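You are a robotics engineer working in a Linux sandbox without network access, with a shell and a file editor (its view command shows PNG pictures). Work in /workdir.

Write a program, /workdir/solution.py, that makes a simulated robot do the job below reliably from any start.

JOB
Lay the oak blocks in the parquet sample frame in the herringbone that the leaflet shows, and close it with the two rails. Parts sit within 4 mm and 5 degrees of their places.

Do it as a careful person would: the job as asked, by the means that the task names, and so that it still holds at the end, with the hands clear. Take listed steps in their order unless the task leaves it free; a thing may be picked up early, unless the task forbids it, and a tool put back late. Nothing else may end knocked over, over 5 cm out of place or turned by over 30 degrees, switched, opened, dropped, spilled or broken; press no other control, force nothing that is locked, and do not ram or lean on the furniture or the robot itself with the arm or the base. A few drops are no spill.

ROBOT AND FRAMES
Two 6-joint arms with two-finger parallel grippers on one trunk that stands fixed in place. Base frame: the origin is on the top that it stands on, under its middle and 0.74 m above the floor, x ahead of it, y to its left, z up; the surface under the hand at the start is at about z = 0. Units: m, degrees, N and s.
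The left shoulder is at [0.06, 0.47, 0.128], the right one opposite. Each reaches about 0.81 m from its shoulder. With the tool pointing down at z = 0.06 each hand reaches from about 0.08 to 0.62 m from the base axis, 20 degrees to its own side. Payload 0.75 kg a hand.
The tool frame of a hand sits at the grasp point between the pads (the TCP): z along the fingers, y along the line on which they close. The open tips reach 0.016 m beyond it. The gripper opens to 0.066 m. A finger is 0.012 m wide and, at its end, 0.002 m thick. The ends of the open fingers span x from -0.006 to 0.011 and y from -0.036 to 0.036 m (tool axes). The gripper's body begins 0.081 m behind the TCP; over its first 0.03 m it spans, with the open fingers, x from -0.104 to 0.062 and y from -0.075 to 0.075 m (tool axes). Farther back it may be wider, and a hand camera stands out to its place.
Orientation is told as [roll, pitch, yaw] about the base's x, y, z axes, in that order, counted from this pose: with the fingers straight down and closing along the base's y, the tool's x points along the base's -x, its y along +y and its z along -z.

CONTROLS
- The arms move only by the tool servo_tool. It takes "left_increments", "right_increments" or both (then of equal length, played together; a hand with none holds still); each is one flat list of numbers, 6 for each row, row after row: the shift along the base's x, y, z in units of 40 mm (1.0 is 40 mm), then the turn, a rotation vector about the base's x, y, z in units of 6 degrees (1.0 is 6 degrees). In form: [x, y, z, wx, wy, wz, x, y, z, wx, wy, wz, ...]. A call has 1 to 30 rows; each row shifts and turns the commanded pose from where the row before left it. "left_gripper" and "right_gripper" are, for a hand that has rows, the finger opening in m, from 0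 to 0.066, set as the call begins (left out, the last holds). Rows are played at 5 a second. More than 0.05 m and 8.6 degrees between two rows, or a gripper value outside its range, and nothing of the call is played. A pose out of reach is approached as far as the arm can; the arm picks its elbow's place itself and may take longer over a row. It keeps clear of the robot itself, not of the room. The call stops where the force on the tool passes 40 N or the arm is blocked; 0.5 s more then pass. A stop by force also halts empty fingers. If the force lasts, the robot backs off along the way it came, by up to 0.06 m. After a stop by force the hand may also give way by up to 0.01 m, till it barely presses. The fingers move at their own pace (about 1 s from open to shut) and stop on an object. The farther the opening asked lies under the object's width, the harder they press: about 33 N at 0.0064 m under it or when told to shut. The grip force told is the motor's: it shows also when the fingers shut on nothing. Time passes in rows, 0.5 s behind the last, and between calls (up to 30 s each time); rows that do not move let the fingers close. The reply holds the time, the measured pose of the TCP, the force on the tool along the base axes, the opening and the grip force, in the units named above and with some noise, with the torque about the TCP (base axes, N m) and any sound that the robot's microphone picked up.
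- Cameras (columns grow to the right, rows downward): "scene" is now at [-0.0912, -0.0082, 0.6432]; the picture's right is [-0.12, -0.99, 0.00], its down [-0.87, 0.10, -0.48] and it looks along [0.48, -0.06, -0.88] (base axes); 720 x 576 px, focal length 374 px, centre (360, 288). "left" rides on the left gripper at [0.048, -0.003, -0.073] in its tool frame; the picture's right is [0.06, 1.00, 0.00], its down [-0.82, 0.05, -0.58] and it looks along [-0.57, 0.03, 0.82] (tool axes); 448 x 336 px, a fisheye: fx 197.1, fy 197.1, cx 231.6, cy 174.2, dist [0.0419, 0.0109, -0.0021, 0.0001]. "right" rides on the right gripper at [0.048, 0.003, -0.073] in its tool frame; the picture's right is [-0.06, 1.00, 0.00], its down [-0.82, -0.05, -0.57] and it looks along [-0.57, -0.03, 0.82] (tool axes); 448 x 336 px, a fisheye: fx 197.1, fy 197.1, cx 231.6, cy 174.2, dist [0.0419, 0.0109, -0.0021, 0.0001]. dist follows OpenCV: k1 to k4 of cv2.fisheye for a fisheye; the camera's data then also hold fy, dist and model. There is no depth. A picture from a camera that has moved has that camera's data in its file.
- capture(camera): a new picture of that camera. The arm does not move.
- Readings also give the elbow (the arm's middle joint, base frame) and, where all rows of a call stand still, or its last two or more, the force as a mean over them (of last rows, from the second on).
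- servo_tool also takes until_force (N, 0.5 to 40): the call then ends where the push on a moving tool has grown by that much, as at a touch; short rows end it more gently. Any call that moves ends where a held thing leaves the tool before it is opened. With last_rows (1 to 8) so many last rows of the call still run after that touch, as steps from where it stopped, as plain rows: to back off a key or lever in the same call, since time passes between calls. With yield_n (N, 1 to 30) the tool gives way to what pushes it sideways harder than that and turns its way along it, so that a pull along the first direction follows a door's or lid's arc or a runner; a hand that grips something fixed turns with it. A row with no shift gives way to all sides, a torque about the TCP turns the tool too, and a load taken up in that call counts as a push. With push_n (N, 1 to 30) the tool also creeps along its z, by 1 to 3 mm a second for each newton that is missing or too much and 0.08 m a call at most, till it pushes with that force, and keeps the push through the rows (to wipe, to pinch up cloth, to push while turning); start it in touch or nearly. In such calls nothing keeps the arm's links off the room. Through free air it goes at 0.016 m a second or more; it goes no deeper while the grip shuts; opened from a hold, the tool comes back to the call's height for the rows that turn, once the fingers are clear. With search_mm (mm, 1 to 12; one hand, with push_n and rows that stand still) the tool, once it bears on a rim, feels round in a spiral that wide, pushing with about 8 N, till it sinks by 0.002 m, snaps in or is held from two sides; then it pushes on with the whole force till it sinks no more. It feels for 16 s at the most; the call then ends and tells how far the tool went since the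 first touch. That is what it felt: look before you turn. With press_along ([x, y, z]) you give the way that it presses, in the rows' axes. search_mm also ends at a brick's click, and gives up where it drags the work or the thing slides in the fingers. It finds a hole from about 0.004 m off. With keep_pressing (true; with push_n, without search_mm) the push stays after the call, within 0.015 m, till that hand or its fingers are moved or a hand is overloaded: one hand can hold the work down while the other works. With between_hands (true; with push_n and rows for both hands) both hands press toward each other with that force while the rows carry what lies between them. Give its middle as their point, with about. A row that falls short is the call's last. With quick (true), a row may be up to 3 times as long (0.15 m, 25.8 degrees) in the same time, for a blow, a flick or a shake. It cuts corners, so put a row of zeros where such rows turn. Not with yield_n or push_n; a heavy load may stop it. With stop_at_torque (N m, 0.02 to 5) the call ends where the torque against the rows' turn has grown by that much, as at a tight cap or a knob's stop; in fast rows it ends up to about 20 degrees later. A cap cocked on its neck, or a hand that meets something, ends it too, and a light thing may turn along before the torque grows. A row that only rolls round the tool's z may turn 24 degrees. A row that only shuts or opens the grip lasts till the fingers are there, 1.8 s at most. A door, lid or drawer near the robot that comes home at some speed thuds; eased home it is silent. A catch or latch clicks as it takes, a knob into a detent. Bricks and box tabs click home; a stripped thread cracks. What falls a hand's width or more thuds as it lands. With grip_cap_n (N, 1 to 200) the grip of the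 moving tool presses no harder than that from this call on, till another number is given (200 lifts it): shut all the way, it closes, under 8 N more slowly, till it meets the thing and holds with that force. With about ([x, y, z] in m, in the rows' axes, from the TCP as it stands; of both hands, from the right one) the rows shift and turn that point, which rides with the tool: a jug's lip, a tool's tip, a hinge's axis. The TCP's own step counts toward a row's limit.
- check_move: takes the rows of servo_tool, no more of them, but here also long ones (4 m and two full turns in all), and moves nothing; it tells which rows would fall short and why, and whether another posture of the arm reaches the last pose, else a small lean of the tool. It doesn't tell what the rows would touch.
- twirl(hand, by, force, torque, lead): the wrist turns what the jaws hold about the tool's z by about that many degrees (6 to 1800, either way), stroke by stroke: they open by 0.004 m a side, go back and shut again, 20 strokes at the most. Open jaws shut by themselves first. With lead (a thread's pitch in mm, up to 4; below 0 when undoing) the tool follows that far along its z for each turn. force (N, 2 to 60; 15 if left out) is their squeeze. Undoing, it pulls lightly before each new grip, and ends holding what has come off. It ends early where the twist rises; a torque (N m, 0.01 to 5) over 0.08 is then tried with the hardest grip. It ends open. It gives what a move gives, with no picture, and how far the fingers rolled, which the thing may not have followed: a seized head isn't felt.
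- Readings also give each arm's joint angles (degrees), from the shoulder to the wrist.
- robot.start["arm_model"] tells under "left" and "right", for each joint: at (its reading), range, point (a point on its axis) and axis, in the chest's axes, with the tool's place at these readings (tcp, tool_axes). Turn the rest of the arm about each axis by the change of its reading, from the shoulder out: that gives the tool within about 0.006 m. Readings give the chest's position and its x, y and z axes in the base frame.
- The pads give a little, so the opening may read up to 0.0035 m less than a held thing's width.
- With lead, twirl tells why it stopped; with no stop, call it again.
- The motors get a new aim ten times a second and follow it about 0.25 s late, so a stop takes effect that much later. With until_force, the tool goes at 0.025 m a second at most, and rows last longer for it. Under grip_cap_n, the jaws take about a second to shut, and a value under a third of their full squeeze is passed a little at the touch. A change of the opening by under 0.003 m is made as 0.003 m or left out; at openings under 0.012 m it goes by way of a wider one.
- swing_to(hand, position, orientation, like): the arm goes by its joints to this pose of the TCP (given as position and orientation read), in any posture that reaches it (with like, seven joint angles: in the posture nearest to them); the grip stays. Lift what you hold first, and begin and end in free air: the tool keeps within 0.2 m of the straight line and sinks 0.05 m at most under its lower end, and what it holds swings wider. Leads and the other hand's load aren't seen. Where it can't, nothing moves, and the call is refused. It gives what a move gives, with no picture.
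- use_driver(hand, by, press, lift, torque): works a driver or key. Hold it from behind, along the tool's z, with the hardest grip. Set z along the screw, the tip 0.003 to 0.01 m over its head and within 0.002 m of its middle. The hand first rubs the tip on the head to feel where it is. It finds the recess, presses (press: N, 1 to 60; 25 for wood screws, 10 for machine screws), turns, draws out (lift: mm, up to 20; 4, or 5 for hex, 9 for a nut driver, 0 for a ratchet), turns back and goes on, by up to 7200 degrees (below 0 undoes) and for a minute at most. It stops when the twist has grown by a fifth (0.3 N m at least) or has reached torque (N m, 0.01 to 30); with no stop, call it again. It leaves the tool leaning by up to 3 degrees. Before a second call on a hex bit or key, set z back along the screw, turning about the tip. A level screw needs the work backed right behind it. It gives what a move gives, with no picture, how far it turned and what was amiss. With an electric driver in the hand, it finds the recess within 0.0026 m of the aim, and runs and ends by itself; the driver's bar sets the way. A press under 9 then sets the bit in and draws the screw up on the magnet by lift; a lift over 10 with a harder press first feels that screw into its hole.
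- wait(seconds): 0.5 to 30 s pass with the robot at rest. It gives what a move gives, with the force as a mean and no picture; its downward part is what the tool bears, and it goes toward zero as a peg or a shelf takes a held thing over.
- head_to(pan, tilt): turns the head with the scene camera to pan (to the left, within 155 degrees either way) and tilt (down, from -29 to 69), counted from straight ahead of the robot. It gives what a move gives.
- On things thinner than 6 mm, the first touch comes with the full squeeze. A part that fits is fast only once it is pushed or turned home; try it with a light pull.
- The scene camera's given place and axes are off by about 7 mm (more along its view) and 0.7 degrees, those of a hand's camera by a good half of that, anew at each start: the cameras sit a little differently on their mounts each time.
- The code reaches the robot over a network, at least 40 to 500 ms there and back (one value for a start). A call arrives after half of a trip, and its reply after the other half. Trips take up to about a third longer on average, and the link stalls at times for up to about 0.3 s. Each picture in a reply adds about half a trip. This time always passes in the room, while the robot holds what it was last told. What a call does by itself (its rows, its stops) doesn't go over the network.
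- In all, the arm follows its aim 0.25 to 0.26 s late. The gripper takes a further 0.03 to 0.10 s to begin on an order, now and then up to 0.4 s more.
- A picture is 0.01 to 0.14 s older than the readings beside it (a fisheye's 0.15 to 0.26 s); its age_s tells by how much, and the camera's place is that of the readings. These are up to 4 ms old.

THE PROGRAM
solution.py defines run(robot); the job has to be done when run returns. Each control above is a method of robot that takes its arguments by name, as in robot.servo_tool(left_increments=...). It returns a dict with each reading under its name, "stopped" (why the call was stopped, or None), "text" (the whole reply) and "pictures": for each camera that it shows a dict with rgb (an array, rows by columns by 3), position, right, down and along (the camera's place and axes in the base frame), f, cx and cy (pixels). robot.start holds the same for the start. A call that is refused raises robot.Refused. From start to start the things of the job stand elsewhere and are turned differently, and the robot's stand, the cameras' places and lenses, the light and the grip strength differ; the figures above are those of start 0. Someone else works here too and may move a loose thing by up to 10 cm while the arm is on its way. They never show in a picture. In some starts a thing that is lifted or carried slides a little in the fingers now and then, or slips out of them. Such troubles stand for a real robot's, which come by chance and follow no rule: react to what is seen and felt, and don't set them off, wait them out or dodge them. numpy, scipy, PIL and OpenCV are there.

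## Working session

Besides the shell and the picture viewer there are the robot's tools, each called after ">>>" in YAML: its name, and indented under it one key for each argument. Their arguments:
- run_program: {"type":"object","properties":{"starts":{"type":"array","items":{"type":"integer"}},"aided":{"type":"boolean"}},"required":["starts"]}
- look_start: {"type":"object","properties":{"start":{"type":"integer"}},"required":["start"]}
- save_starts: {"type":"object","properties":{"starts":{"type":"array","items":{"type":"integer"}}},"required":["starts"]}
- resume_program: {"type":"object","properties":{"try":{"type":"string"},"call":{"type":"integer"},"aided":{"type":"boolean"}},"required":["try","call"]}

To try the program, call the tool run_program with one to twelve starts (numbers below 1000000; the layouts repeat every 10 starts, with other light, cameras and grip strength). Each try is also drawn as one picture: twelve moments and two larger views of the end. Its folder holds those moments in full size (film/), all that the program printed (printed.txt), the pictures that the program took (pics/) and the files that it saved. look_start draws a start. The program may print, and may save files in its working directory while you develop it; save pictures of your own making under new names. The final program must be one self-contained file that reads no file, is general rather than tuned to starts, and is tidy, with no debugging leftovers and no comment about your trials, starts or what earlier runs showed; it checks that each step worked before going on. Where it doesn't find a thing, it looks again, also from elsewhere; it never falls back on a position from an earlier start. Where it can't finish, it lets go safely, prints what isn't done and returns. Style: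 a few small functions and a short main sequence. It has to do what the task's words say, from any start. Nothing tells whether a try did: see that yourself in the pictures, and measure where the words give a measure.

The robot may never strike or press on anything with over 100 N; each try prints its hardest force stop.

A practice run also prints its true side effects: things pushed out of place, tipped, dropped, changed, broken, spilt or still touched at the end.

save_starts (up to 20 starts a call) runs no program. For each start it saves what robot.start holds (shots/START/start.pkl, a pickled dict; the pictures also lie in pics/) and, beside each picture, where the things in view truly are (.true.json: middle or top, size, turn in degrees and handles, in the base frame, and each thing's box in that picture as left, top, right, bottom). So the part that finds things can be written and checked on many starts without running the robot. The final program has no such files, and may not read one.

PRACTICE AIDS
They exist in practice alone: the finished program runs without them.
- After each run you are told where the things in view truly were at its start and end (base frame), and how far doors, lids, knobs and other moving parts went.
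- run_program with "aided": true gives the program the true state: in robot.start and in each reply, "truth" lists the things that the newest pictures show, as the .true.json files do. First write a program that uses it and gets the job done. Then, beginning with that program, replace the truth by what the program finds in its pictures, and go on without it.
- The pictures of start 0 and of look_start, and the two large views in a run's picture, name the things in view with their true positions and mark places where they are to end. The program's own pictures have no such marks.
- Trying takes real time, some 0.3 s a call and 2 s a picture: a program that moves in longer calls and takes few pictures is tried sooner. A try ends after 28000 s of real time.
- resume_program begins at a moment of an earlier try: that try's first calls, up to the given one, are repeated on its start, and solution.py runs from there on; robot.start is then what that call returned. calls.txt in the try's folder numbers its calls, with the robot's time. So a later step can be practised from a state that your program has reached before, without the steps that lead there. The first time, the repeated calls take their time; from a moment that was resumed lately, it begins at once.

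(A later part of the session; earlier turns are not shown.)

```bash
cd /workdir && cat src/c_vision.py src/d_survey.py
```

```text
# ---------------------------------------------------------------- cameras and edge fitting

COLOUR = {"light": (165, 139, 100), "dark": (86, 65, 49), "rail": (118, 80, 48),
          "board": (152, 128, 91), "peg": (152, 128, 91), "table": (74, 90, 76), "paper": (185, 178, 160)}
LEAFLET_FROM = 0.44
SHADE = np.array([0.95, 1.03, 1.18])
SKY = np.array([(np.sqrt(u) * np.cos(2.4 * k), np.sqrt(u) * np.sin(2.4 * k), np.sqrt(1 - u))
                for k, u in enumerate(np.linspace(0.03, 0.97, 20))])
CONTRAST = np.array([[1 / 3, 1 / 3, 1 / 3], [2.5, -2.5, 0], [0, 1, -1]], np.float32).T


class View:
    """A picture with its camera's pose T and a mask of the pixels that show the room."""

    def __init__(self, picture):
        self.rgb = picture["rgb"].astype(np.float32)
        self.tone = self.rgb @ CONTRAST
        axes = np.column_stack([picture[k] for k in ("right", "down", "along")])
        self.T = pose(picture["position"], Rotation.from_matrix(axes).as_rotvec())
        self.f = np.array([picture["f"], picture.get("fy", picture["f"])])
        self.c = np.array([picture["cx"], picture["cy"]]) - 0.5
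        self.angle = np.linspace(0, 1.5, 1500)
        if "dist" in picture:
            self.radius = self.angle * np.polyval(np.r_[picture["dist"][::-1], 1], self.angle ** 2)
        else:
            self.radius = np.tan(self.angle)
        self.clear = np.zeros(self.rgb.shape[:2], np.uint8)
        self.clear[2:-2, 2:-2] = 1
        if "dist" in picture:
            v, u = np.indices(self.clear.shape)
            self.clear[np.hypot(u - self.c[0], v - self.c[1]) > 1.12 * self.f[0]] = 0

    @property
    def eye(self):
        return self.T[:3, 3]

    def project(self, points):
        p = (np.asarray(points) - self.eye) @ self.T[:3, :3]
        r = norm(p[..., :2]) + 1e-12
        scale = np.interp(np.arctan2(r, p[..., 2]), self.angle, self.radius) / r
        return p[..., :2] * scale[..., None] * self.f + self.c

    def rays(self, pixels):
        p = (pixels - self.c) / self.f
        r = norm(p) + 1e-12
        angle = np.interp(r, self.radius, self.angle)
        return np.c_[p * (np.sin(angle) / r)[:, None], np.cos(angle)] @ self.T[:3, :3].T

    def shows(self, pixels):
        return sample(self.clear, pixels, cv2.INTER_NEAREST) > 0


def sample(image, pixels, how=cv2.INTER_LINEAR):
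    grid = np.asarray(pixels, np.float32)
    if grid.ndim == 2:
        return cv2.remap(image, grid[None], None, how)[0]
    return cv2.remap(image, grid, None, how)


def look_of(view, pixels, boxes):
    """What the model shows at these pixels: the box's index, and its tone without and with the leaflet behind."""
    rays = view.rays(pixels)
    depth, index = cast(view.eye, rays, boxes)
    depth = np.minimum(depth, view.eye[2] / np.maximum(-rays[:, 2], 0.01))
    spots = view.eye + rays * (depth[:, None] - 0.2 * MM)
    lit = np.ones((len(spots), len(SKY)), bool)
    for box in boxes:
        near = np.flatnonzero((box.distance(spots) < 0.05) & (spots[:, 2] < box.corners()[:, 2].max()))
        hit = cast(spots[near].repeat(len(SKY), 0), np.tile(SKY, (len(near), 1)), [box])[1]
        lit[near] &= hit.reshape(-1, len(SKY)) < 0
    base = np.array([COLOUR[b.wood] for b in boxes] + [COLOUR["table"]])[index]
    behind = (index < 0) & (spots[:, 0] > LEAFLET_FROM) & (np.abs(spots[:, 1]) < 0.8 * spots[:, 0])
    base = np.stack([base, np.where(behind[:, None], COLOUR["paper"], base)], 1)
    in_hand = np.interp(depth, (0.106, 0.12), (1, 0))
    light = 0.75 * in_hand + (1 - in_hand) * np.minimum(lit.mean(1), np.interp(depth, (0.085, 0.14), (0.7, 1)))
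    return index, (base * light[:, None, None] ** SHADE) @ CONTRAST


def edge_points(view, group, others, spacing):
    """Visible points on the group's edges: normal in the picture, step in tone, box, and whether on one of its ends."""
    points, tangents, owner, on_end = [], [], [], []
    for k, box in enumerate(group):
        corners = box.corners()
        for a, b in CUBE_EDGES:
            edge = corners[b] - corners[a]
            n = int(norm(edge) * view.f[0] / norm(view.eye - (corners[a] + edge / 2)) / spacing)
            n = min(max(n, 2), 60)
            points.append(corners[a] + np.outer((np.arange(n) + 0.5) / n, edge))
            tangents += [edge / norm(edge)] * n
            owner += [k] * n
            on_end += [a ^ b != 4] * n
    points, tangents, owner, on_end = np.vstack(points), np.array(tangents), np.array(owner), np.array(on_end)
    pixels = view.project(points)
    along = view.project(points + 0.1 * MM * tangents) - pixels
    normals = along[:, ::-1] * (1, -1) / (norm(along)[:, None] + 1e-12)
    boxes, distance = list(group) + list(others), norm(points - view.eye)
    seen = cast(view.eye, (points - view.eye) / distance[:, None], boxes)[0] > distance - 0.3 * MM
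    keep = seen & view.shows(pixels)
    points, pixels, normals, owner, on_end = (column[keep] for column in (points, pixels, normals, owner, on_end))
    if not len(points):
        return points, normals, points, owner, on_end
    (front, ahead), (back, behind) = (look_of(view, pixels + s * 1.2 * normals, boxes) for s in (1, -1))
    keep = ((front == owner) | (back == owner)) & (norm(ahead - behind).min(1) > 22)
    return [column[keep] for column in (points, normals, ahead - behind, owner, on_end)]


def edge_evidence(view, pixels, normals, steps, reach):
    """The best few offsets along each normal where the picture has such a step, and how well each matches."""
    offsets = np.arange(-reach - 3, reach + 3.1, 0.5)
    line = pixels[:, None] + offsets[:, None] * normals[:, None]
    side = normals[:, None, ::-1] * (1, -1)
    profile = sum(sample(view.tone, line + s * side) for s in (-1, 0, 1)) / 3
    t = np.arange(-5, 6)
    kernel = t * np.exp(-t ** 2 / 6)
    change = cv2.filter2D(profile, -1, (kernel / kernel[6:].sum() * 1.3)[None])
    size = norm(steps)[:, None]
    rise = np.einsum("nsc,nkc->nsk", change, steps) / size
    match = np.clip(rise / np.minimum(size, 70) * 1.5, 0, 1) ** 2 * (rise / (norm(change)[..., None] + 3)) ** 2
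    rise, match = rise.max(2), match.max(2)
    blocked = cv2.dilate(np.uint8(~view.shows(line)), np.ones((1, 7), np.uint8)) > 0
    before, after = np.roll(rise, 1, 1), np.roll(rise, -1, 1)
    match[(rise <= before) | (rise < after) | blocked | (np.abs(offsets) > reach)] = 0
    exact = offsets + 0.25 * (after - before) / np.maximum(2 * rise - before - after, 1e-6)
    best = np.argsort(-match, 1)[:, :4]
    return np.take_along_axis(exact, best, 1), np.take_along_axis(match, best, 1)


def pixel_rates(view, points, normals, pivot):
    """How far each point moves along its normal, in pixels, for a shift or a turn about the pivot."""
    here = view.project(points)
    g = np.stack([((view.project(points + 1e-5 * e) - here) * normals).sum(1) / 1e-5 for e in np.eye(3)], 1)
    return np.c_[g, np.cross(points - pivot, g)]


def search(rates, offsets, match, rng):
    """Coarse random search, in units of the prior's spread, for the motion that lays most points on edges."""
    mean, spread = np.zeros(rates.shape[1]), np.eye(rates.shape[1])
    pick = rng.permutation(len(rates))[:250]
    rates, offsets, match = rates[pick], offsets[pick], match[pick]
    span = int(np.abs(offsets[match > 0]).max(initial=0)) + 12
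    miss = np.arange(-span, span + 1)[None, :, None] - offsets[:, None]
    for width in (3.0, 2.5, 2.0, 1.5, 1.2):
        table = (match[:, None] * np.exp(-(miss / width) ** 2 / 2)).max(2)
        tries = mean + rng.standard_normal((2000, len(mean))) @ spread.T
        cells = np.clip(np.rint(tries @ rates.T).astype(int) + span, 0, 2 * span)
        score = table[np.arange(len(rates)), cells].mean(1) - 0.002 * (tries ** 2).sum(1)
        elite = tries[np.argsort(-score)[:30]]
        mean = elite[:8].mean(0)
        spread = np.linalg.cholesky((elite - mean).T @ (elite - mean) / 30 + 1e-5 * np.eye(len(mean)))
    return mean


def spread_of(shift, turn, axes=np.eye(4)):
    """Columns for the likely shifts along and turns about a pose's axes; those that are zero are left out."""
    sizes = np.r_[np.broadcast_to(shift, 3), np.broadcast_to(turn, 3)]
    return np.kron(np.eye(2), axes[:3, :3]) @ np.diag(sizes)[:, sizes > 0]


def sliding(shift, turn):
    return spread_of((shift, shift, 0), (0, 0, turn))


class Freedom:
    """A way in which some boxes, or a view, may be off: the spread's columns are shifts and turns about the first."""

    def __init__(self, things, spread):
        self.things, self.spread, self.homes = things, spread, [thing.T for thing in things]
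        self.pivot, self.covariance = things[0].T[:3, 3], spread @ spread.T
        self.set(np.zeros(spread.shape[1]))

    def set(self, z):
        self.z, self.step = z, self.spread @ z
        for thing, home in zip(self.things, self.homes):
            thing.T = nudge(self.step, self.pivot) @ home

    def rates(self, view, points, normals, owners):
        moved = np.array([owner in self.things for owner in owners]) * 1.0 - (view in self.things)
        return moved[:, None] * pixel_rates(view, points, normals, self.pivot + self.step[:3]) @ self.spread


def fit_edges(view, boxes, others, freedoms, reach=0):
    """Use the freedoms to lay the boxes' edges on the picture's; the others only hide things.

    With a reach (pixels), the first freedom is searched that widely first. Gives for each box, for its
    sides and for its ends, how many of the visible edge points were found and how many there are.
    """
    rng, tally = np.random.default_rng(0), {box: np.zeros((2, 2), int) for box in boxes}
    ends = np.cumsum([0] + [len(f.z) for f in freedoms])
    z = np.concatenate([f.z for f in freedoms])
    for width in [reach] * (2 if reach > 20 else 1 if reach > 6 else 0) + [6, 4]:
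        points, normals, steps, index, on_end = edge_points(view, boxes, others, 8 if width > 6 else 4)
        if len(points) < 6:
            break
        offsets, match = edge_evidence(view, view.project(points), normals, steps, width)
        rates = np.hstack([f.rates(view, points, normals, [boxes[k] for k in index]) for f in freedoms])
        offsets = offsets + (rates @ z)[:, None]
        if width > 6:
            z[:ends[1]] = search(rates[:, :ends[1]], offsets - (rates[:, ends[1]:] @ z[ends[1]:])[:, None], match, rng)
        for sigma in (2.5, 2.0, 1.5, 1.0, 0.7, 0.7) if width > 4 else (1.0, 0.7, 0.6, 0.6, 0.6):
            near = match * np.exp(-((offsets - (rates @ z)[:, None]) / sigma) ** 2 / 2)
            total = near.sum(1) + 1e-9
            weighted = rates.T * total / (total + 0.15) / (2 * sigma ** 2)
            covariance = np.linalg.inv(weighted @ rates + np.eye(len(z)))
            z = covariance @ weighted @ ((near * offsets).sum(1) / total)
        for f, a, b in zip(freedoms, ends, ends[1:]):
            f.set(z[a:b].copy())
            f.covariance = f.spread @ covariance[a:b, a:b] @ f.spread.T
        found = ((match > 0.12) & (np.abs(offsets - (rates @ z)[:, None]) < 1.2)).any(1)
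        for k, box in enumerate(boxes):
            tally[box][:] = [(found[on].sum(), on.sum()) for on in ((index == k) & ~on_end, (index == k) & on_end)]
    return tally


def support(tally, *boxes):
    """The share of these boxes' edge points, or of all, that lie on an edge of the picture."""
    found, total = np.sum([tally[box] for box in boxes or tally], (0, 1))
    return found / max(total, 12)


def vanished(tally, box):
    """Whether the box should show plainly, but does not."""
    return tally[box][:, 1].sum() > 50 and support(tally, box) < 0.45


def confirmed(tally, box):
    """Whether the picture shows the box there, with its sides as well as its ends."""
    return support(tally, box) > 0.6 and all(found > 0.35 * total or total < 5 for found, total in tally[box])


TIP = MM * np.array([8.5, 0.5, 16])
FINGER = MM * np.array([(9.5, -0.5, 16.5), (-2, -0.5, 16.5), (9.5, 1.5, 16.5), (-2, 1.5, 16.5), (16, 10.5, -12),
                        (23, 20, -39), (-14, 0, -22), (-26, 5, -57)])
KNUCKLE = MM * np.array([(18, 5, -36), (24, 20, -39), (29.5, 23, -47), (29.5, 27, -55), (27, 31, -65),
                         (13, 31, -72), (-26, 6, -57), (-28, 31, -72), (0, 5, -72)])


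def mask_fingers(view, tool, opening):
    """Take the two fingers out of the view's clear area."""
    for side in (1, -1):
        for piece in (FINGER, KNUCKLE):
            points = (piece + (0, opening / 2, 0)) * (1, side, 1)
            points = ((points[:, None] + points) / 2).reshape(-1, 3)
            hull = cv2.convexHull(np.int32(np.rint(view.project(apply(tool, points)))))
            cv2.fillConvexPoly(view.clear, hull, 0)
            cv2.polylines(view.clear, [hull], True, 0, 2)


def find_fingertip(view, guess, side):
    """The pixel of a dark fingertip's corner against the light board, or None."""
    x, y = np.meshgrid(np.arange(-26, 26, 0.25), np.arange(-26, 26, 0.25))
    pixels = np.stack([x, y], -1) + guess
    patch = cv2.GaussianBlur(sample(view.rgb, pixels).mean(2), (0, 0), 1.5)
    dark, light = np.percentile(patch, [1, 75])
    count, labels, stats, _ = cv2.connectedComponentsWithStats(np.uint8(patch < (dark + light) / 2))
    if count < 2 or light < 1.8 * dark:
        return None
    finger = labels == 1 + stats[1:, cv2.CC_STAT_AREA].argmax()
    outward = -side * 0.6 * x[finger] - 0.8 * y[finger]
    corner = pixels[finger][outward > outward.max() - 0.3].mean(0)
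    return corner if np.abs(corner - guess).max() < 24 else None
# ---------------------------------------------------------------- finding things in a picture

GRID = 2 * MM
GRID_X, GRID_Y = np.arange(0.0, 0.72, GRID), np.arange(-0.72, 0.72, GRID)


def ramp(value, low, high):
    return np.clip((value - low) / (high - low), 0, 1)


def from_above(view, height):
    """The pixel that shows each cell of the grid at this height."""
    x, y = np.meshgrid(GRID_X, GRID_Y, indexing="ij")
    return view.project(np.stack([x, y, np.full_like(x, height)], -1))


def colour_maps(view):
    """For each wood, and for the table, how much each pixel looks like it."""
    rgb = cv2.GaussianBlur(view.rgb, (0, 0), 0.6) + 2
    pixels = from_above(view, 0)[40:260, 110:-110].reshape(-1, 2)[::7]
    seen = sample(rgb, pixels)[view.shows(pixels)]
    green = seen[seen[:, 1] > 1.05 * seen[:, 0]]
    if len(green) > 100:
        rgb = rgb * np.float32(COLOUR["table"] / np.median(green, 0))
    level, red, warm = rgb.mean(2), np.log(rgb[..., 0] / rgb[..., 1]), np.log(rgb[..., 0] / rgb[..., 2])
    wood = ramp(red, -0.02, 0.06) * ramp(level, 28, 42)
    orange = ramp(warm, 0.66, 0.8)
    maps = {"light": wood * (1 - orange) * ramp(level, 84, 104), "dark": wood * (1 - orange) * ramp(level, 116, 94),
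            "rail": wood * orange, "table": ramp(red, -0.02, -0.1) * ramp(level, 15, 35)}
    return {name: np.float32(value * view.clear) for name, value in maps.items()}


def best_rectangles(inside, outside, size, count):
    """The likeliest x, y, yaw of a rectangle that is full of the first map and rimmed by the second."""
    half = size[:2] / GRID / 2
    core = cv2.blur(inside, (int(half[1] * 1.4),) * 2) > 0.6
    seeds = np.argwhere(core[::2, ::2]) * 2.0
    if not len(seeds):
        return []
    seeds = seeds[::len(seeds) // 6000 + 1]
    long, across = np.linspace(-1, 1, 9), np.linspace(-1, 1, 4)
    body = np.array([(a, b) for a in long for b in across]) * (half - 1.5)
    rim = np.array([(a, b) for a in long * 0.9 for b in (-1, 1)] + [(a, b) for a in (-1, 1) for b in long * 0.6])
    rim = rim * half + np.trunc(rim) * 3
    yaws, scores = np.arange(0, np.pi, min(0.17, 2.5 / half[0])), []
    for yaw in yaws:
        turn = flat(yaw=yaw)[:2, :2].T
        filled, rimmed = (sample(layer, (seeds[:, None] + points @ turn)[..., ::-1]).mean(1)
                          for layer, points in ((inside, body), (outside, rim)))
        scores.append(filled * (0.3 + rimmed))
    score, yaw, kept = np.max(scores, 0), yaws[np.argmax(scores, 0)], []
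    while len(kept) < count and score.max() > 0.25:
        k = score.argmax()
        kept.append((*(seeds[k] * GRID + (GRID_X[0], GRID_Y[0])), yaw[k]))
        score[norm(seeds - seeds[k]) < 12] = 0
    return kept


def outline(view, boxes, grow):
    """A mask of the pixels that the boxes cover."""
    mask = np.zeros(view.clear.shape, np.uint8)
    for box in boxes:
        corners = box.corners()
        points = view.project(((corners[:, None] + corners) / 2).reshape(-1, 3))
        cv2.fillConvexPoly(mask, cv2.convexHull(np.int32(np.rint(points))), 1)
    return cv2.dilate(mask, np.ones((2 * grow + 1,) * 2, np.uint8)) > 0


def find_frame(view, maps):
    """The frame's pose, found by its long wall, or None."""
    wall, best = FRAME[1], (0.6, None)
    orange = sample(maps["rail"], from_above(view, FLOOR + THICK))
    for x, y, yaw in best_rectangles(orange, 1 - orange, wall.size, 6):
        for T in same_poses(wall.at(flat(x, y, wall.centre[2], yaw))):
            boxes = [box.at(T @ inv(wall.T) @ box.T) for box in FRAME]
            score = support(fit_edges(view, boxes, [], [Freedom(boxes, sliding(12 * MM, 2 * DEG))], 16))
            if score > best[0]:
                best = (score, boxes[1].T @ inv(wall.T))
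        if best[0] > 0.85:
            break
    return best[1]


def find_on_table(view, maps, kinds, known):
    """Parts of these kinds that lie flat on the table, apart from the known boxes."""
    above, found = from_above(view, THICK), []
    bulky = cv2.morphologyEx(np.uint8(sample(maps["table"], above) < 0.5), cv2.MORPH_OPEN,
                             cv2.getStructuringElement(cv2.MORPH_ELLIPSE, (61, 61)))
    kinds = sorted(kinds, key=lambda box: (("light", "rail", "dark").index(box.wood), -box.size[0]))
    while kinds:
        kind, wanted = kinds[0], sum(alike(kinds[0], other) for other in kinds)
        kinds = kinds[wanted:]
        own = sample(maps[kind.wood] * ~outline(view, known + found, 1), above) * (1 - bulky)
        rim = (1 - sample(maps[kind.wood], above) + sample(maps["table"], above)) / 2
        tried = []
        for x, y, yaw in best_rectangles(np.float32(own), rim, kind.size, wanted + 1):
            box = kind.at(flat(x, y, THICK / 2, yaw))
            tally = fit_edges(view, [box], known + found, [Freedom([box], sliding(4 * MM, 5 * DEG))], 7)
            tried.append((support(tally), box))
        for score, box in sorted(tried, key=lambda t: -t[0]):
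            if wanted and score > 0.7 and all(norm(box.centre - b.centre) > 0.02 for b in found):
                found.append(box)
                wanted -= 1
    return found


def overview(view):
    """The room from above, in logarithms so that a change of the light only shifts them."""
    return np.log(sample(cv2.GaussianBlur(view.rgb, (0, 0), 0.9), from_above(view, 0.03)) + 15)


def changed_spots(view, maps, earlier, kind):
    """Rough poses for a part of this kind, where there is wood that an earlier overview did not show."""
    change = overview(view) - earlier
    change = np.abs(change - np.median(change[60:260, 200:-200], (0, 1))).max(2)
    wood = sample(maps["light"] + maps["dark"] + maps["rail"], from_above(view, 0.03))
    new = cv2.morphologyEx(np.float32(ramp(change, 0.05, 0.12) * wood), cv2.MORPH_OPEN, np.ones((2, 2)))
    new = cv2.morphologyEx(new, cv2.MORPH_CLOSE, cv2.getStructuringElement(cv2.MORPH_ELLIPSE, (15, 15)))
    return [flat(x, y, 0.02, yaw) for x, y, yaw in best_rectangles(new, 1 - new, kind.size, 3)]


def resting_poses(part, others, count=120):
    """The different ways in which the part may have come to rest on the others, about where it is thought to be."""
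    rng, cells = np.random.default_rng(0), np.arange(-0.22, 0.22, GRID)
    ground = np.stack(np.meshgrid(cells, cells, [0]), -1).reshape(-1, 3) + part.centre * (1, 1, 0)
    sky = part.centre * (1, 1, 0) + (0, 0, 30)
    heights = np.float32(np.maximum(30 * (1 - cast(sky, ground - sky, others)[0]), 0)).reshape(len(cells), -1)
    steep = np.arcsin(min(0.045 / part.size[0], 0.7))
    tilts = np.array(list(product(np.linspace(-40, 40, 17) * DEG, np.linspace(-steep, steep, 19))))
    turns, ways = Rotation.from_euler("xy", tilts).as_matrix(), {}
    for size in (part.size, part.rolled().size):
        grid = product(np.linspace(-0.5, 0.5, max(int(size[0] / 0.012), 5)), (-0.5, -0.25, 0, 0.25, 0.5), [-0.5])
        bottom = np.array(list(grid)) * size @ turns.transpose(0, 2, 1)
        for k in range(count):
            x, y, yaw = rng.standard_normal(3) * (9 * MM, 9 * MM, 0.15 * min(0.1 / size[0], 1)) * np.sqrt(k / count)
            T = flat(x, y, 0, yaw_of(part.T) + yaw + (np.pi / 2 * (k % 2) if size[0] < 1.5 * CELL else 0))
            under = sample(heights, (apply(T, bottom)[..., :2] - cells[0]) / GRID, cv2.INTER_NEAREST)
            middle = (under - bottom[..., 2]).max(1)
            best = (middle + 2 * MM * norm(tilts)).argmin()
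            T[:3, :3], T[:3, 3] = T[:3, :3] @ turns[best], np.r_[part.centre[:2] + (x, y), middle[best]]
            key = np.rint(np.r_[middle[best] / 0.007, T[:2, 2] / 0.17, size[2] / MM, k % 2 * (size[0] < 1.5 * CELL)])
            ways.setdefault(tuple(key), Box(part.wood, size, T))
    return list(ways.values())


def leeway(part, shift):
    """How a part's pose may be off: within its plane, and also in height and tilt unless it lies level."""
    if part.level:
        return sliding(shift, shift / 0.08)
    return spread_of((shift, shift, 3 * MM), (6 * DEG, 3 * MM / part.size[0] * 2, shift / 0.08), part.T)


def find_fallen(view, part, others):
    """The resting pose near the part's that fits the picture best, or None."""
    best = (0, None)
    others = [box for box in others if box.distance(part.centre) < part.size[0] / 2 + 0.08]
    for box in resting_poses(part, others):
        tally = fit_edges(view, [box], others, [Freedom([box], leeway(box, 7 * MM))], 24)
        found, total = tally[box].sum(0)
        score = (found - 2 * (total - found)) * (1.1 if box.level else 1)
        if score > best[0] and confirmed(tally, box):
            best = (score, box)
    return best[1]
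```

```bash
cd /workdir && cat src/e_arm.py src/f_bench.py
```

```text
# ---------------------------------------------------------------- the arms

DOWN = pose(turn=(0, np.pi, 0))
GRIP = DOWN @ pose((-3 * MM, 0, -16 * MM))
JOINTS = [0, 1, 3, 4, 5, 6]
PLAY, PLAY_PER_METRE = DEG * np.array([0.15, 0.2, 0.31, 0.19, 0.14, 0.11]), DEG * np.array([0, 1.15, 0, 0, 0, 0])
DROOP = 0.028
FOOT = (0, 20, 40, 60, 120, 160), (0.152, 0.164, 0.181, 0.193, 0.193, 0.174)
POLE, OPEN = 0.12, 66 * MM


def upright(x, y, z, yaw=0.0):
    """The tool's pose with the fingers straight down and the middle of their tips at this point."""
    return flat(x, y, z, yaw) @ GRIP


def tips_of(tool):
    return (tool @ inv(GRIP))[:3, 3]


def raised(T, height):
    return flat(z=height) @ T


def drawn_back(tool, distance):
    return tool @ flat(z=-distance)


class Chain:
    """An arm's kinematics, from the model that the robot gives."""

    def __init__(self, start, name):
        model = start["arm_model"][name]
        chest = pose(start["chest position"], Rotation.from_matrix(np.transpose(start["chest axes"])).as_rotvec())
        self.zero = DEG * np.array(model["at"])[JOINTS]
        self.limits = DEG * np.array(model["range"])[JOINTS].T + DEG * np.array([[4], [-4]])
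        self.points = apply(chest, model["point"])[JOINTS]
        self.axes = np.array(model["axis"])[JOINTS] @ chest[:3, :3].T
        self.axes /= norm(self.axes)[:, None]
        self.tool = chest @ pose(model["tcp"], Rotation.from_matrix(np.transpose(model["tool_axes"])).as_rotvec())

    def forward(self, q):
        """The tool's pose at these joint angles, and its shift and turn for each joint."""
        turns = Rotation.from_rotvec(self.axes * (q - self.zero)[:, None]).as_matrix()
        R, t, axes, points = np.eye(3), np.zeros(3), [], []
        for axis, point, turn in zip(self.axes, self.points, turns):
            axes.append(R @ axis)
            points.append(R @ point + t)
            R, t = R @ turn, t + R @ (point - turn @ point)
        T = np.eye(4)
        T[:3, :3], T[:3, 3] = R @ self.tool[:3, :3], R @ self.tool[:3, 3] + t
        return T, np.vstack([np.cross(axes, T[:3, 3] - np.array(points)).T, np.transpose(axes)])

    def solve(self, goal, q):
        """The joint angles near q that reach the goal, or None."""
        for _ in range(30):
            T, J = self.forward(q)
            error = gap(T, goal)
            if np.abs(error).max() < 2e-5:
                return q if np.all((self.limits[0] < q) & (q < self.limits[1])) else None
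            step = np.linalg.solve(J.T @ J + 1e-6 * np.eye(6), J.T @ error)
            q = q + step / max(1, np.abs(step).max() / 0.4)
        return None


class Trouble(Exception):
    """A step did not work out."""


class Arm:
    """One arm. It learns how far its readings and its camera are off, and makes up for its joints' friction.

    The unknowns in self.errors are the camera's mount (6), the shoulder's place (6) and three terms for each joint.
    """

    def __init__(self, robot, name):
        self.robot, self.name, self.side = robot, name, 1 if name == "left" else -1
        self.chain = Chain(robot.start, name)
        self.shoulder, self.park = self.chain.points[1], upright(0.25, 0.55 * self.side, 0.26)
        self.errors = np.zeros(30)
        self.doubt = np.diag(np.r_[[3 * MM] * 3, [0.4 * DEG] * 3, 8 * MM, 8 * MM, 4 * MM, 0.5 * DEG, 0.5 * DEG, DEG,
                                   [2 * DEG] * 6, [0.5 * DEG] * 12] ** 2)
        self.take(robot.start)
        self.command, self.sag = self.reading, np.r_[0, 0, DROOP * self.radius(self.reading), 0, 0, 0]
        self.load, self.in_hand, self.aim = None, None, self.park

    def take(self, reply):
        """Keep a reply's readings."""
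        turn = Rotation.from_euler("xyz", reply[f"{self.name}_orientation"], degrees=True).as_rotvec()
        self.reading = pose(reply[f"{self.name}_position"], turn) @ DOWN
        self.opening = reply[f"{self.name}_grip_width"]
        q = DEG * np.array(reply[f"{self.name}_joint angles"])[JOINTS]
        T, J = self.chain.forward(q)
        self.q = q + np.linalg.solve(J.T @ J + 1e-6 * np.eye(6), J.T @ gap(T, self.reading))

    def error_rates(self, q):
        """The pose read at q, and how each unknown shifts and turns the true tool away from it."""
        T, J = self.chain.forward(q)
        shoulder = np.eye(6)
        shoulder[:3, 3:] = np.cross(np.eye(3), T[:3, 3] - self.shoulder).T
        return T, np.hstack([np.zeros((6, 6)), shoulder, J, J * np.sin(q), J * np.cos(q)])

    @property
    def tool(self):
        """Where the tool truly is."""
        T, rates = self.error_rates(self.q)
        return nudge(rates @ self.errors, T[:3, 3]) @ T

    def radius(self, goal):
        return norm(goal[:2, 3] - self.shoulder[:2])

    def swing(self, goal):
        return np.arctan2(*(goal[:3, 3] - self.shoulder)[1::-1])

    def roll(self, goal):
        """How far the wrist is turned at this pose, seen from above."""
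        return wrapped(yaw_of(goal @ DOWN) - self.swing(goal))

    def joints_for(self, goal, q=None):
        """The joint readings at which the tool is truly at the goal, or None."""
        if q is None:
            q = np.r_[-self.side * self.swing(goal), 0.2, 1.6, 0, 1.3, self.side * self.roll(goal)]
        for _ in range(2):
            T, rates = self.error_rates(q)
            q = self.chain.solve(nudge(-rates @ self.errors, goal[:3, 3]) @ goal, q)
            if q is None:
                return None
        return q

    def reaches(self, *goals):
        """Whether the tool gets to these poses with something to spare, clear of the arm's foot and the head's pole."""
        for goal in goals:
            roll = abs(self.roll(goal)) / DEG
            q = self.joints_for(goal) if self.radius(goal) < 0.575 and roll < 162 else None
            if q is None:
                return False
            wrist = drawn_back(self.chain.forward(q)[0], 0.1)
            if self.radius(wrist) < np.interp(roll, *FOOT) or norm(wrist[:2, 3]) < POLE:
                return False
        return True

    def path(self, goals, speed):
        """Joint angles, row by row, along straight lines through the goals, easing in and out."""
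        poses = [self.tool] + list(goals)
        legs = [gap(a, b) for a, b in zip(poses, poses[1:])]
        ends = np.cumsum([0] + [max(norm(leg[:3]), 0.25 * norm(leg[3:]), 1e-6) for leg in legs])
        q, done, stride, rows = self.q, 0.0, 4 * MM, []
        while done < ends[-1] - 1e-8:
            k = np.searchsorted(ends, done + 1e-9) - 1
            stride = min(speed / 5, 2 * stride, max(0.55 * (ends[-1] - done), 2 * MM))
            done = min(done + stride, ends[k + 1])
            share = (done - ends[k]) / (ends[k + 1] - ends[k])
            q = self.joints_for(nudge(legs[k] * share, poses[k][:3, 3]) @ poses[k], q)
            if q is None:
                raise Trouble(f"the {self.name} arm does not reach far enough")
            rows.append(q)
        return rows

    def send(self, commands, opening=None):
        """Play these commanded poses; tells whether they were played to the end."""
        options = {} if opening is None else {f"{self.name}_gripper": float(np.clip(opening, 0, OPEN))}
        rows = []
        for command in commands:
            step = gap(self.command, command) / np.repeat([40 * MM, 6 * DEG], 3)
            parts = int(max(norm(step[:3]), norm(step[3:])) / 1.2) + 1
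            rows += [step / parts] * parts
            self.command = command
        for k in range(0, len(rows), 30):
            reply = self.robot.servo_tool(**{f"{self.name}_increments": np.ravel(rows[k:k + 30]).tolist()}, **options)
            self.take(reply)
            halted = reply["stopped"] or "out of reach" in reply["text"]
            if halted:
                self.command = self.reading
            if self.load and (not self.holds() or "left the tool" in reply["text"]):
                part, self.load = self.load, None
                part.T = self.tool @ self.in_hand
                raise Trouble(f"the {name_of(part)} slipped out of the {self.name} hand")
            if halted:
                return False
        return True

    def holds(self):
        return abs(self.opening + 1.5 * MM - self.load.size[1]) < 4 * MM

    def depth(self):
        """How far under the held part's top the fingertips are."""
        return self.load.size[2] / 2 - tips_of(inv(self.in_hand))[2]

    def sagged(self, T, sign):
        """Where a commanded pose comes to rest but for friction (sign 1), or the other way round (sign -1)."""
        return nudge(sign * (self.sag - (0, 0, DROOP * self.radius(T), 0, 0, 0)), T[:3, 3]) @ T

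    def move(self, *goals, speed=0.15, opening=None, touching=False):
        """Move the tool through the goals, leading each joint by the lag that its friction causes."""
        at, way, commands, far, self.aim = self.q, np.zeros(6), [], self.miss(goals[-1]), goals[-1]
        play = PLAY + PLAY_PER_METRE * self.radius(goals[-1])
        slack = np.linalg.lstsq(self.chain.forward(at)[1], gap(self.reading, self.sagged(self.command, 1)), 0.003)[0]
        order = at + np.clip(slack, -2 * play, 2 * play)
        for q in self.path(goals, speed):
            moving = np.abs(q - at) > 0.04 * DEG
            way, at = np.where(moving, np.sign(q - at), way), np.where(moving, q, at)
            order = np.where(moving, q + way * play, order)
            commands.append(self.sagged(self.chain.forward(order)[0], -1))
        if not self.send(commands, opening) and not touching:
            raise Trouble(f"the {self.name} arm was stopped on its way")
        if not touching:
            lag = self.q - order
            lag += np.where(way != 0, way * play, -np.clip(lag, -play, play))
            self.sag = self.sag + self.chain.forward(self.q)[1] @ lag * min(0.55 + far / 0.1, 1)

    def miss(self, goal, lever=0.06):
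        error = gap(self.tool, goal)
        return norm(error[:3]) + lever * norm(error[3:])

    def settle(self, goal, within=2 * MM, lever=0.06, tries=5, opening=None):
        """Move to the goal and correct the tool's pose till it is there; tells whether it is."""
        for _ in range(tries):
            self.move(goal, speed=0.06, opening=opening)
            if self.miss(goal, lever) < within:
                return True
        return False

    def grip(self, opening):
        self.send([self.command] * 3, opening)

    def picture(self):
        """A new view of the hand's camera, placed as well as is known, and the rates of its pose's unknowns."""
        self.send([self.command])
        view = View(self.robot.capture(camera=self.name)["pictures"][self.name])
        rates, tool = self.error_rates(self.q)[1], self.tool
        mount = inv(self.reading) @ view.T
        view.T = tool @ nudge(self.errors[:6], mount[:3, 3]) @ mount
        mask_fingers(view, tool, self.opening)
        rates[:3] += np.cross(rates[3:].T, view.eye - tool[:3, 3]).T
        rates[:3, :3] = rates[3:, 3:6] = tool[:3, :3]
        return view, rates

    def learn(self, rates, prior, step, left):
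        """Kalman update of the unknowns, from the step that a quantity took and the doubt about it before and after."""
        gain = self.doubt @ rates.T @ np.linalg.inv(prior)
        self.errors = self.errors + gain @ step
        self.doubt = self.doubt - gain @ (prior - left) @ gain.T

    def measure_mount(self):
        """Learn where the camera sits from where the open fingertips show; tells whether both were found."""
        view, rates = self.picture()
        rates[:, 6:] = 0
        tips = apply(self.tool, (TIP + (0, self.opening / 2, 0)) * [(1, 1, 1), (1, -1, 1)])
        corners = [find_fingertip(view, pixel, side) for pixel, side in zip(view.project(tips), (1, -1))]
        if any(corner is None for corner in corners):
            return False
        rates = -pixel_rates(view, tips.repeat(2, 0), np.tile(np.eye(2), (2, 1)), view.eye) @ rates
        prior = rates @ self.doubt @ rates.T + 0.7 ** 2 * np.eye(4)
        self.learn(rates, prior, np.ravel(corners - view.project(tips)), 0)
        return True
# ---------------------------------------------------------------- what is where

HEADROOM = 16 * MM
HEAD_POSES = [(0, 58), (-14, 62), (14, 62), (0, 50)]
CAMERA_SLACK = np.diag(np.repeat([0.4 * MM, 0.1 * DEG], 3) ** 2)
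ARM_DRIFT = np.diag(np.r_[np.zeros(6), [0.3 * MM] * 3, np.zeros(3), [0.05 * DEG] * 6, np.zeros(12)] ** 2)


class Bench:
    """The two arms, and where the frame and the parts are as far as the cameras have told."""

    def __init__(self, robot):
        self.robot, self.arms = robot, [Arm(robot, "left"), Arm(robot, "right")]
        self.frame, self.fixed, self.pegs, self.parts, self.laid = None, [], [], [], {}
        self.head, self.earlier, self.lost, self.failed_aims = None, None, [], []

    def in_frame(self, box):
        return box.at(self.frame @ box.T)

    def loose(self):
        return [part for part in self.parts if part not in self.laid.values()]

    def missing(self):
        kinds = list(PLACES)
        for part in self.parts:
            kinds.remove(next(kind for kind in kinds if alike(kind, part)))
        return kinds

    def forget(self, part):
        """Count the part as missing from now on, and remember where it was last."""
        self.parts.remove(part)
        self.laid = {kind: laid for kind, laid in self.laid.items() if laid is not part}
        self.lost.append(part.at(flat(*part.centre[:2], 0.02, yaw_of(part.T))))

    def others(self, part):
        return [box for box in self.fixed + self.parts if box is not part]

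    def room(self, points, but=None):
        """The distance from each point to the nearest thing."""
        middle = np.reshape(points, (-1, 3)).mean(0)
        near = [box for box in self.others(but) + self.pegs if box.distance(middle) < 0.2]
        return np.min([box.distance(points) for box in near] + [np.full(np.shape(points)[:-1], 0.1)], 0)

    def ceiling(self, but=None):
        """A height that clears everything on the table."""
        return max([FLOOR + THICK] + [box.corners()[:, 2].max() for box in self.others(but)]) + HEADROOM

    def travel(self, arm, goal, opening=None):
        """Take the hand to the goal over everything, clear of the leaflet and its own foot, with the other hand away."""
        for other in self.arms:
            if other is not arm and (other.side * other.tool[1, 3] < 0.42 or arm.side * goal[1, 3] < -0.1):
                self.park(other)
        here, there = (np.r_[tips_of(T), arm.roll(T) + arm.swing(T)] for T in (arm.tool, goal))
        height, farthest = self.ceiling(arm.load), 0.36
        if arm.load:
            height -= min(arm.load.at(T @ arm.in_hand).corners()[:, 2].min() - tips_of(T)[2] for T in (arm.tool, GRIP))
            farthest = min(farthest, 0.43 - arm.load.size[0] / 2)
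        stops = []
        if norm(here[:2] - there[:2]) < 0.03 and abs(here[3] - there[3]) < 0.3:
            height = max(here[2], there[2])
        else:
            for x, y, z, yaw in np.linspace(here, there, 5):
                out = np.r_[min(x, farthest), y] - arm.shoulder[:2]
                stops.append(upright(*arm.shoulder[:2] + out * max(0.205 / norm(out), 1), max(z, height), yaw))
        start, end = (raised(T, max(height - tips_of(T)[2], 0)) for T in (arm.tool, goal))
        arm.move(start, *stops, end, opening=opening)
        if arm.miss(goal) > 5 * MM:
            arm.move(goal, speed=0.1)

    def park(self, arm):
        if arm.miss(arm.park) > 0.02:
            self.travel(arm, arm.park)

    def head_views(self):
        for head in HEAD_POSES:
            if head != self.head:
                self.head = head
                self.robot.head_to(pan=head[0], tilt=head[1])
            yield View(self.robot.capture(camera="scene")["pictures"]["scene"])

    def locate(self):
        """Find the frame and the parts around it with the head camera."""
        for view in self.head_views():
            maps = colour_maps(view)
            if (frame := find_frame(view, maps)) is not None:
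                break
        else:
            raise Trouble("the frame is not to be seen")
        self.fixed = [box.at(frame @ box.T) for box in FRAME]
        self.parts = find_on_table(view, maps, PLACES, self.fixed)
        for _ in range(2):
            freedoms = [Freedom([view], spread_of((0, 0, 7 * MM), (0.7 * DEG, 0.7 * DEG, 0)))]
            freedoms += [Freedom(group, sliding(10 * MM, 2 * DEG)) for group in [self.fixed] + [[p] for p in self.parts]]
            fit_edges(view, self.fixed + self.parts, [], freedoms)
        self.frame = self.fixed[0].T @ inv(FRAME[0].T)
        self.pegs = [self.in_frame(peg) for peg in PEGS]
        self.earlier = overview(view)

    def survey(self):
        """Check on the loose parts, from ever other places while one is missing; gives guesses for those that stay so."""
        first = None
        for view in chain(self.head_views(), (arm.picture()[0] for arm in self.arms)):
            maps = colour_maps(view)
            first = first or (view, maps)
            fit_edges(view, self.fixed + self.parts, [], [Freedom([view], spread_of(7 * MM, 0.7 * DEG))], 14)
            for part in self.loose():
                top = apply(part.T, part.section() * (0.9, 0.6, 0) + (0, 0, part.size[2] / 2))
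                if sample(maps["table"], view.project(top)).mean() > 0.12:
                    self.forget(part)
            self.parts += find_on_table(view, maps, self.missing(), self.fixed + self.parts)
            if not self.missing():
                self.earlier, self.lost = overview(first[0]), []
                return []
        return [kind.at(T) for kind in self.missing() for T in changed_spots(*first, self.earlier, kind)] + self.lost[-3:]

    def look(self, arm, part=None, doubt=4 * MM, fallen=False):
        """Take a picture with the hand's camera; learn where the hand is, what it holds, and where the part is."""
        arm.doubt = arm.doubt + ARM_DRIFT
        view, rates = arm.picture()
        if arm.load:
            self.check_load(arm, view)
        prior = rates @ arm.doubt @ rates.T + CAMERA_SLACK
        camera = Freedom([view], np.linalg.cholesky(prior))
        held = [arm.load] if arm.load else []
        others = [p for p in self.parts if p is not part and p is not arm.load and norm(p.centre - view.eye) < 0.35]
        freedoms = [Freedom([p], sliding(2 * MM, DEG) if p in self.loose() else sliding(0.4 * MM, 0.2 * DEG)) for p in others]
        boxes, focus = self.fixed + others, [part] if part else []
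        reach = np.clip(3 * view.f[0] * np.sqrt(np.trace(prior[:3, :3]) / 0.15 ** 2 + np.trace(prior[3:, 3:])), 8, 44)
        tally = fit_edges(view, boxes, focus + held, [camera] + freedoms, reach)
        if part:
            if fallen and (found := find_fallen(view, part, boxes + self.pegs)):
                part.size, part.T = found.size, found.T
            freedoms.insert(0, Freedom([part], leeway(part, doubt)))
            fit_edges(view, [part], boxes, freedoms[:1], 0 if fallen else 30)
            tally = fit_edges(view, boxes + focus, held, [camera] + freedoms)
        self.view, self.tally = view, tally
        if not part and sum(counts[:, 1].sum() for counts in tally.values()) < 40:
            return
        if support(tally) < 0.5 or part and not confirmed(tally, part):
            for freedom in freedoms:
                freedom.set(0 * freedom.z)
            raise Trouble(f"the {arm.name} camera does not show {'the ' + name_of(part) if part else 'what it should'}")
        arm.learn(rates, prior, camera.step, camera.covariance)
        for other in others:
            if vanished(tally, other):
                self.forget(other)
                if other.centre[2] > FLOOR:
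                    raise Trouble(f"a {name_of(other)} is no longer where it was")

    def check_load(self, arm, view):
        """Measure how the part sits in the fingers: about as before, unless a slide fits the picture clearly better."""
        part, tool, best = arm.load, arm.tool, 0.35
        before, fitted = tool @ arm.in_hand, None
        for along, deep, pitch, reach, toll in ((0.7, 0.7, 0.7, 0, 0), (5, 2.5, 5, 24, 0.12)):
            part.T = before
            freedom = Freedom([part], spread_of(MM * np.r_[along, 0.4, deep], DEG * np.r_[0.4, pitch, 0.4], tool))
            tally = fit_edges(view, [part], self.others(part), [freedom], reach)
            score = np.mean([(found + 2) / (total + 2) for found, total in tally[part]]) - toll
            if score > best:
                best, fitted = score, part.T
                self.load_tally = tally
        part.T = before if fitted is None else fitted
        arm.in_hand = inv(tool) @ part.T
        if fitted is None:
            raise Trouble(f"the {name_of(part)} does not sit in the fingers as it should")

    def calibrate(self, arm):
        """Look at the frame from several sides, to learn how far this arm's readings are off."""
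        middle = self.fixed[0].centre + (-0.02, 0.07 * arm.side, 0)
        middle[1] = np.clip(middle[1], arm.shoulder[1] - 0.44, arm.shoulder[1] + 0.44)
        found, seen = False, 0
        for dx, height, yaw, lean in [(0, 0.16, 0, 0), (0, 0.07, 0, 0), (0, 0.1, -80, 0), (-0.02, 0.1, 50, 15),
                                      (-0.03, 0.12, -30, -15), (0, 0.06, -45, 0), (-0.03, 0.2, 20, 0)]:
            goal = upright(middle[0] + dx, middle[1], height, arm.side * yaw * DEG) @ pose(turn=(0, lean * DEG, 0))
            with suppress(Trouble):
                self.travel(arm, goal, OPEN)
                if not found and seen:
                    found = arm.measure_mount()
                self.look(arm)
                seen += 1
            if found and seen > 4:
                return
        raise Trouble(f"the {arm.name} hand could not be measured against the frame")
```

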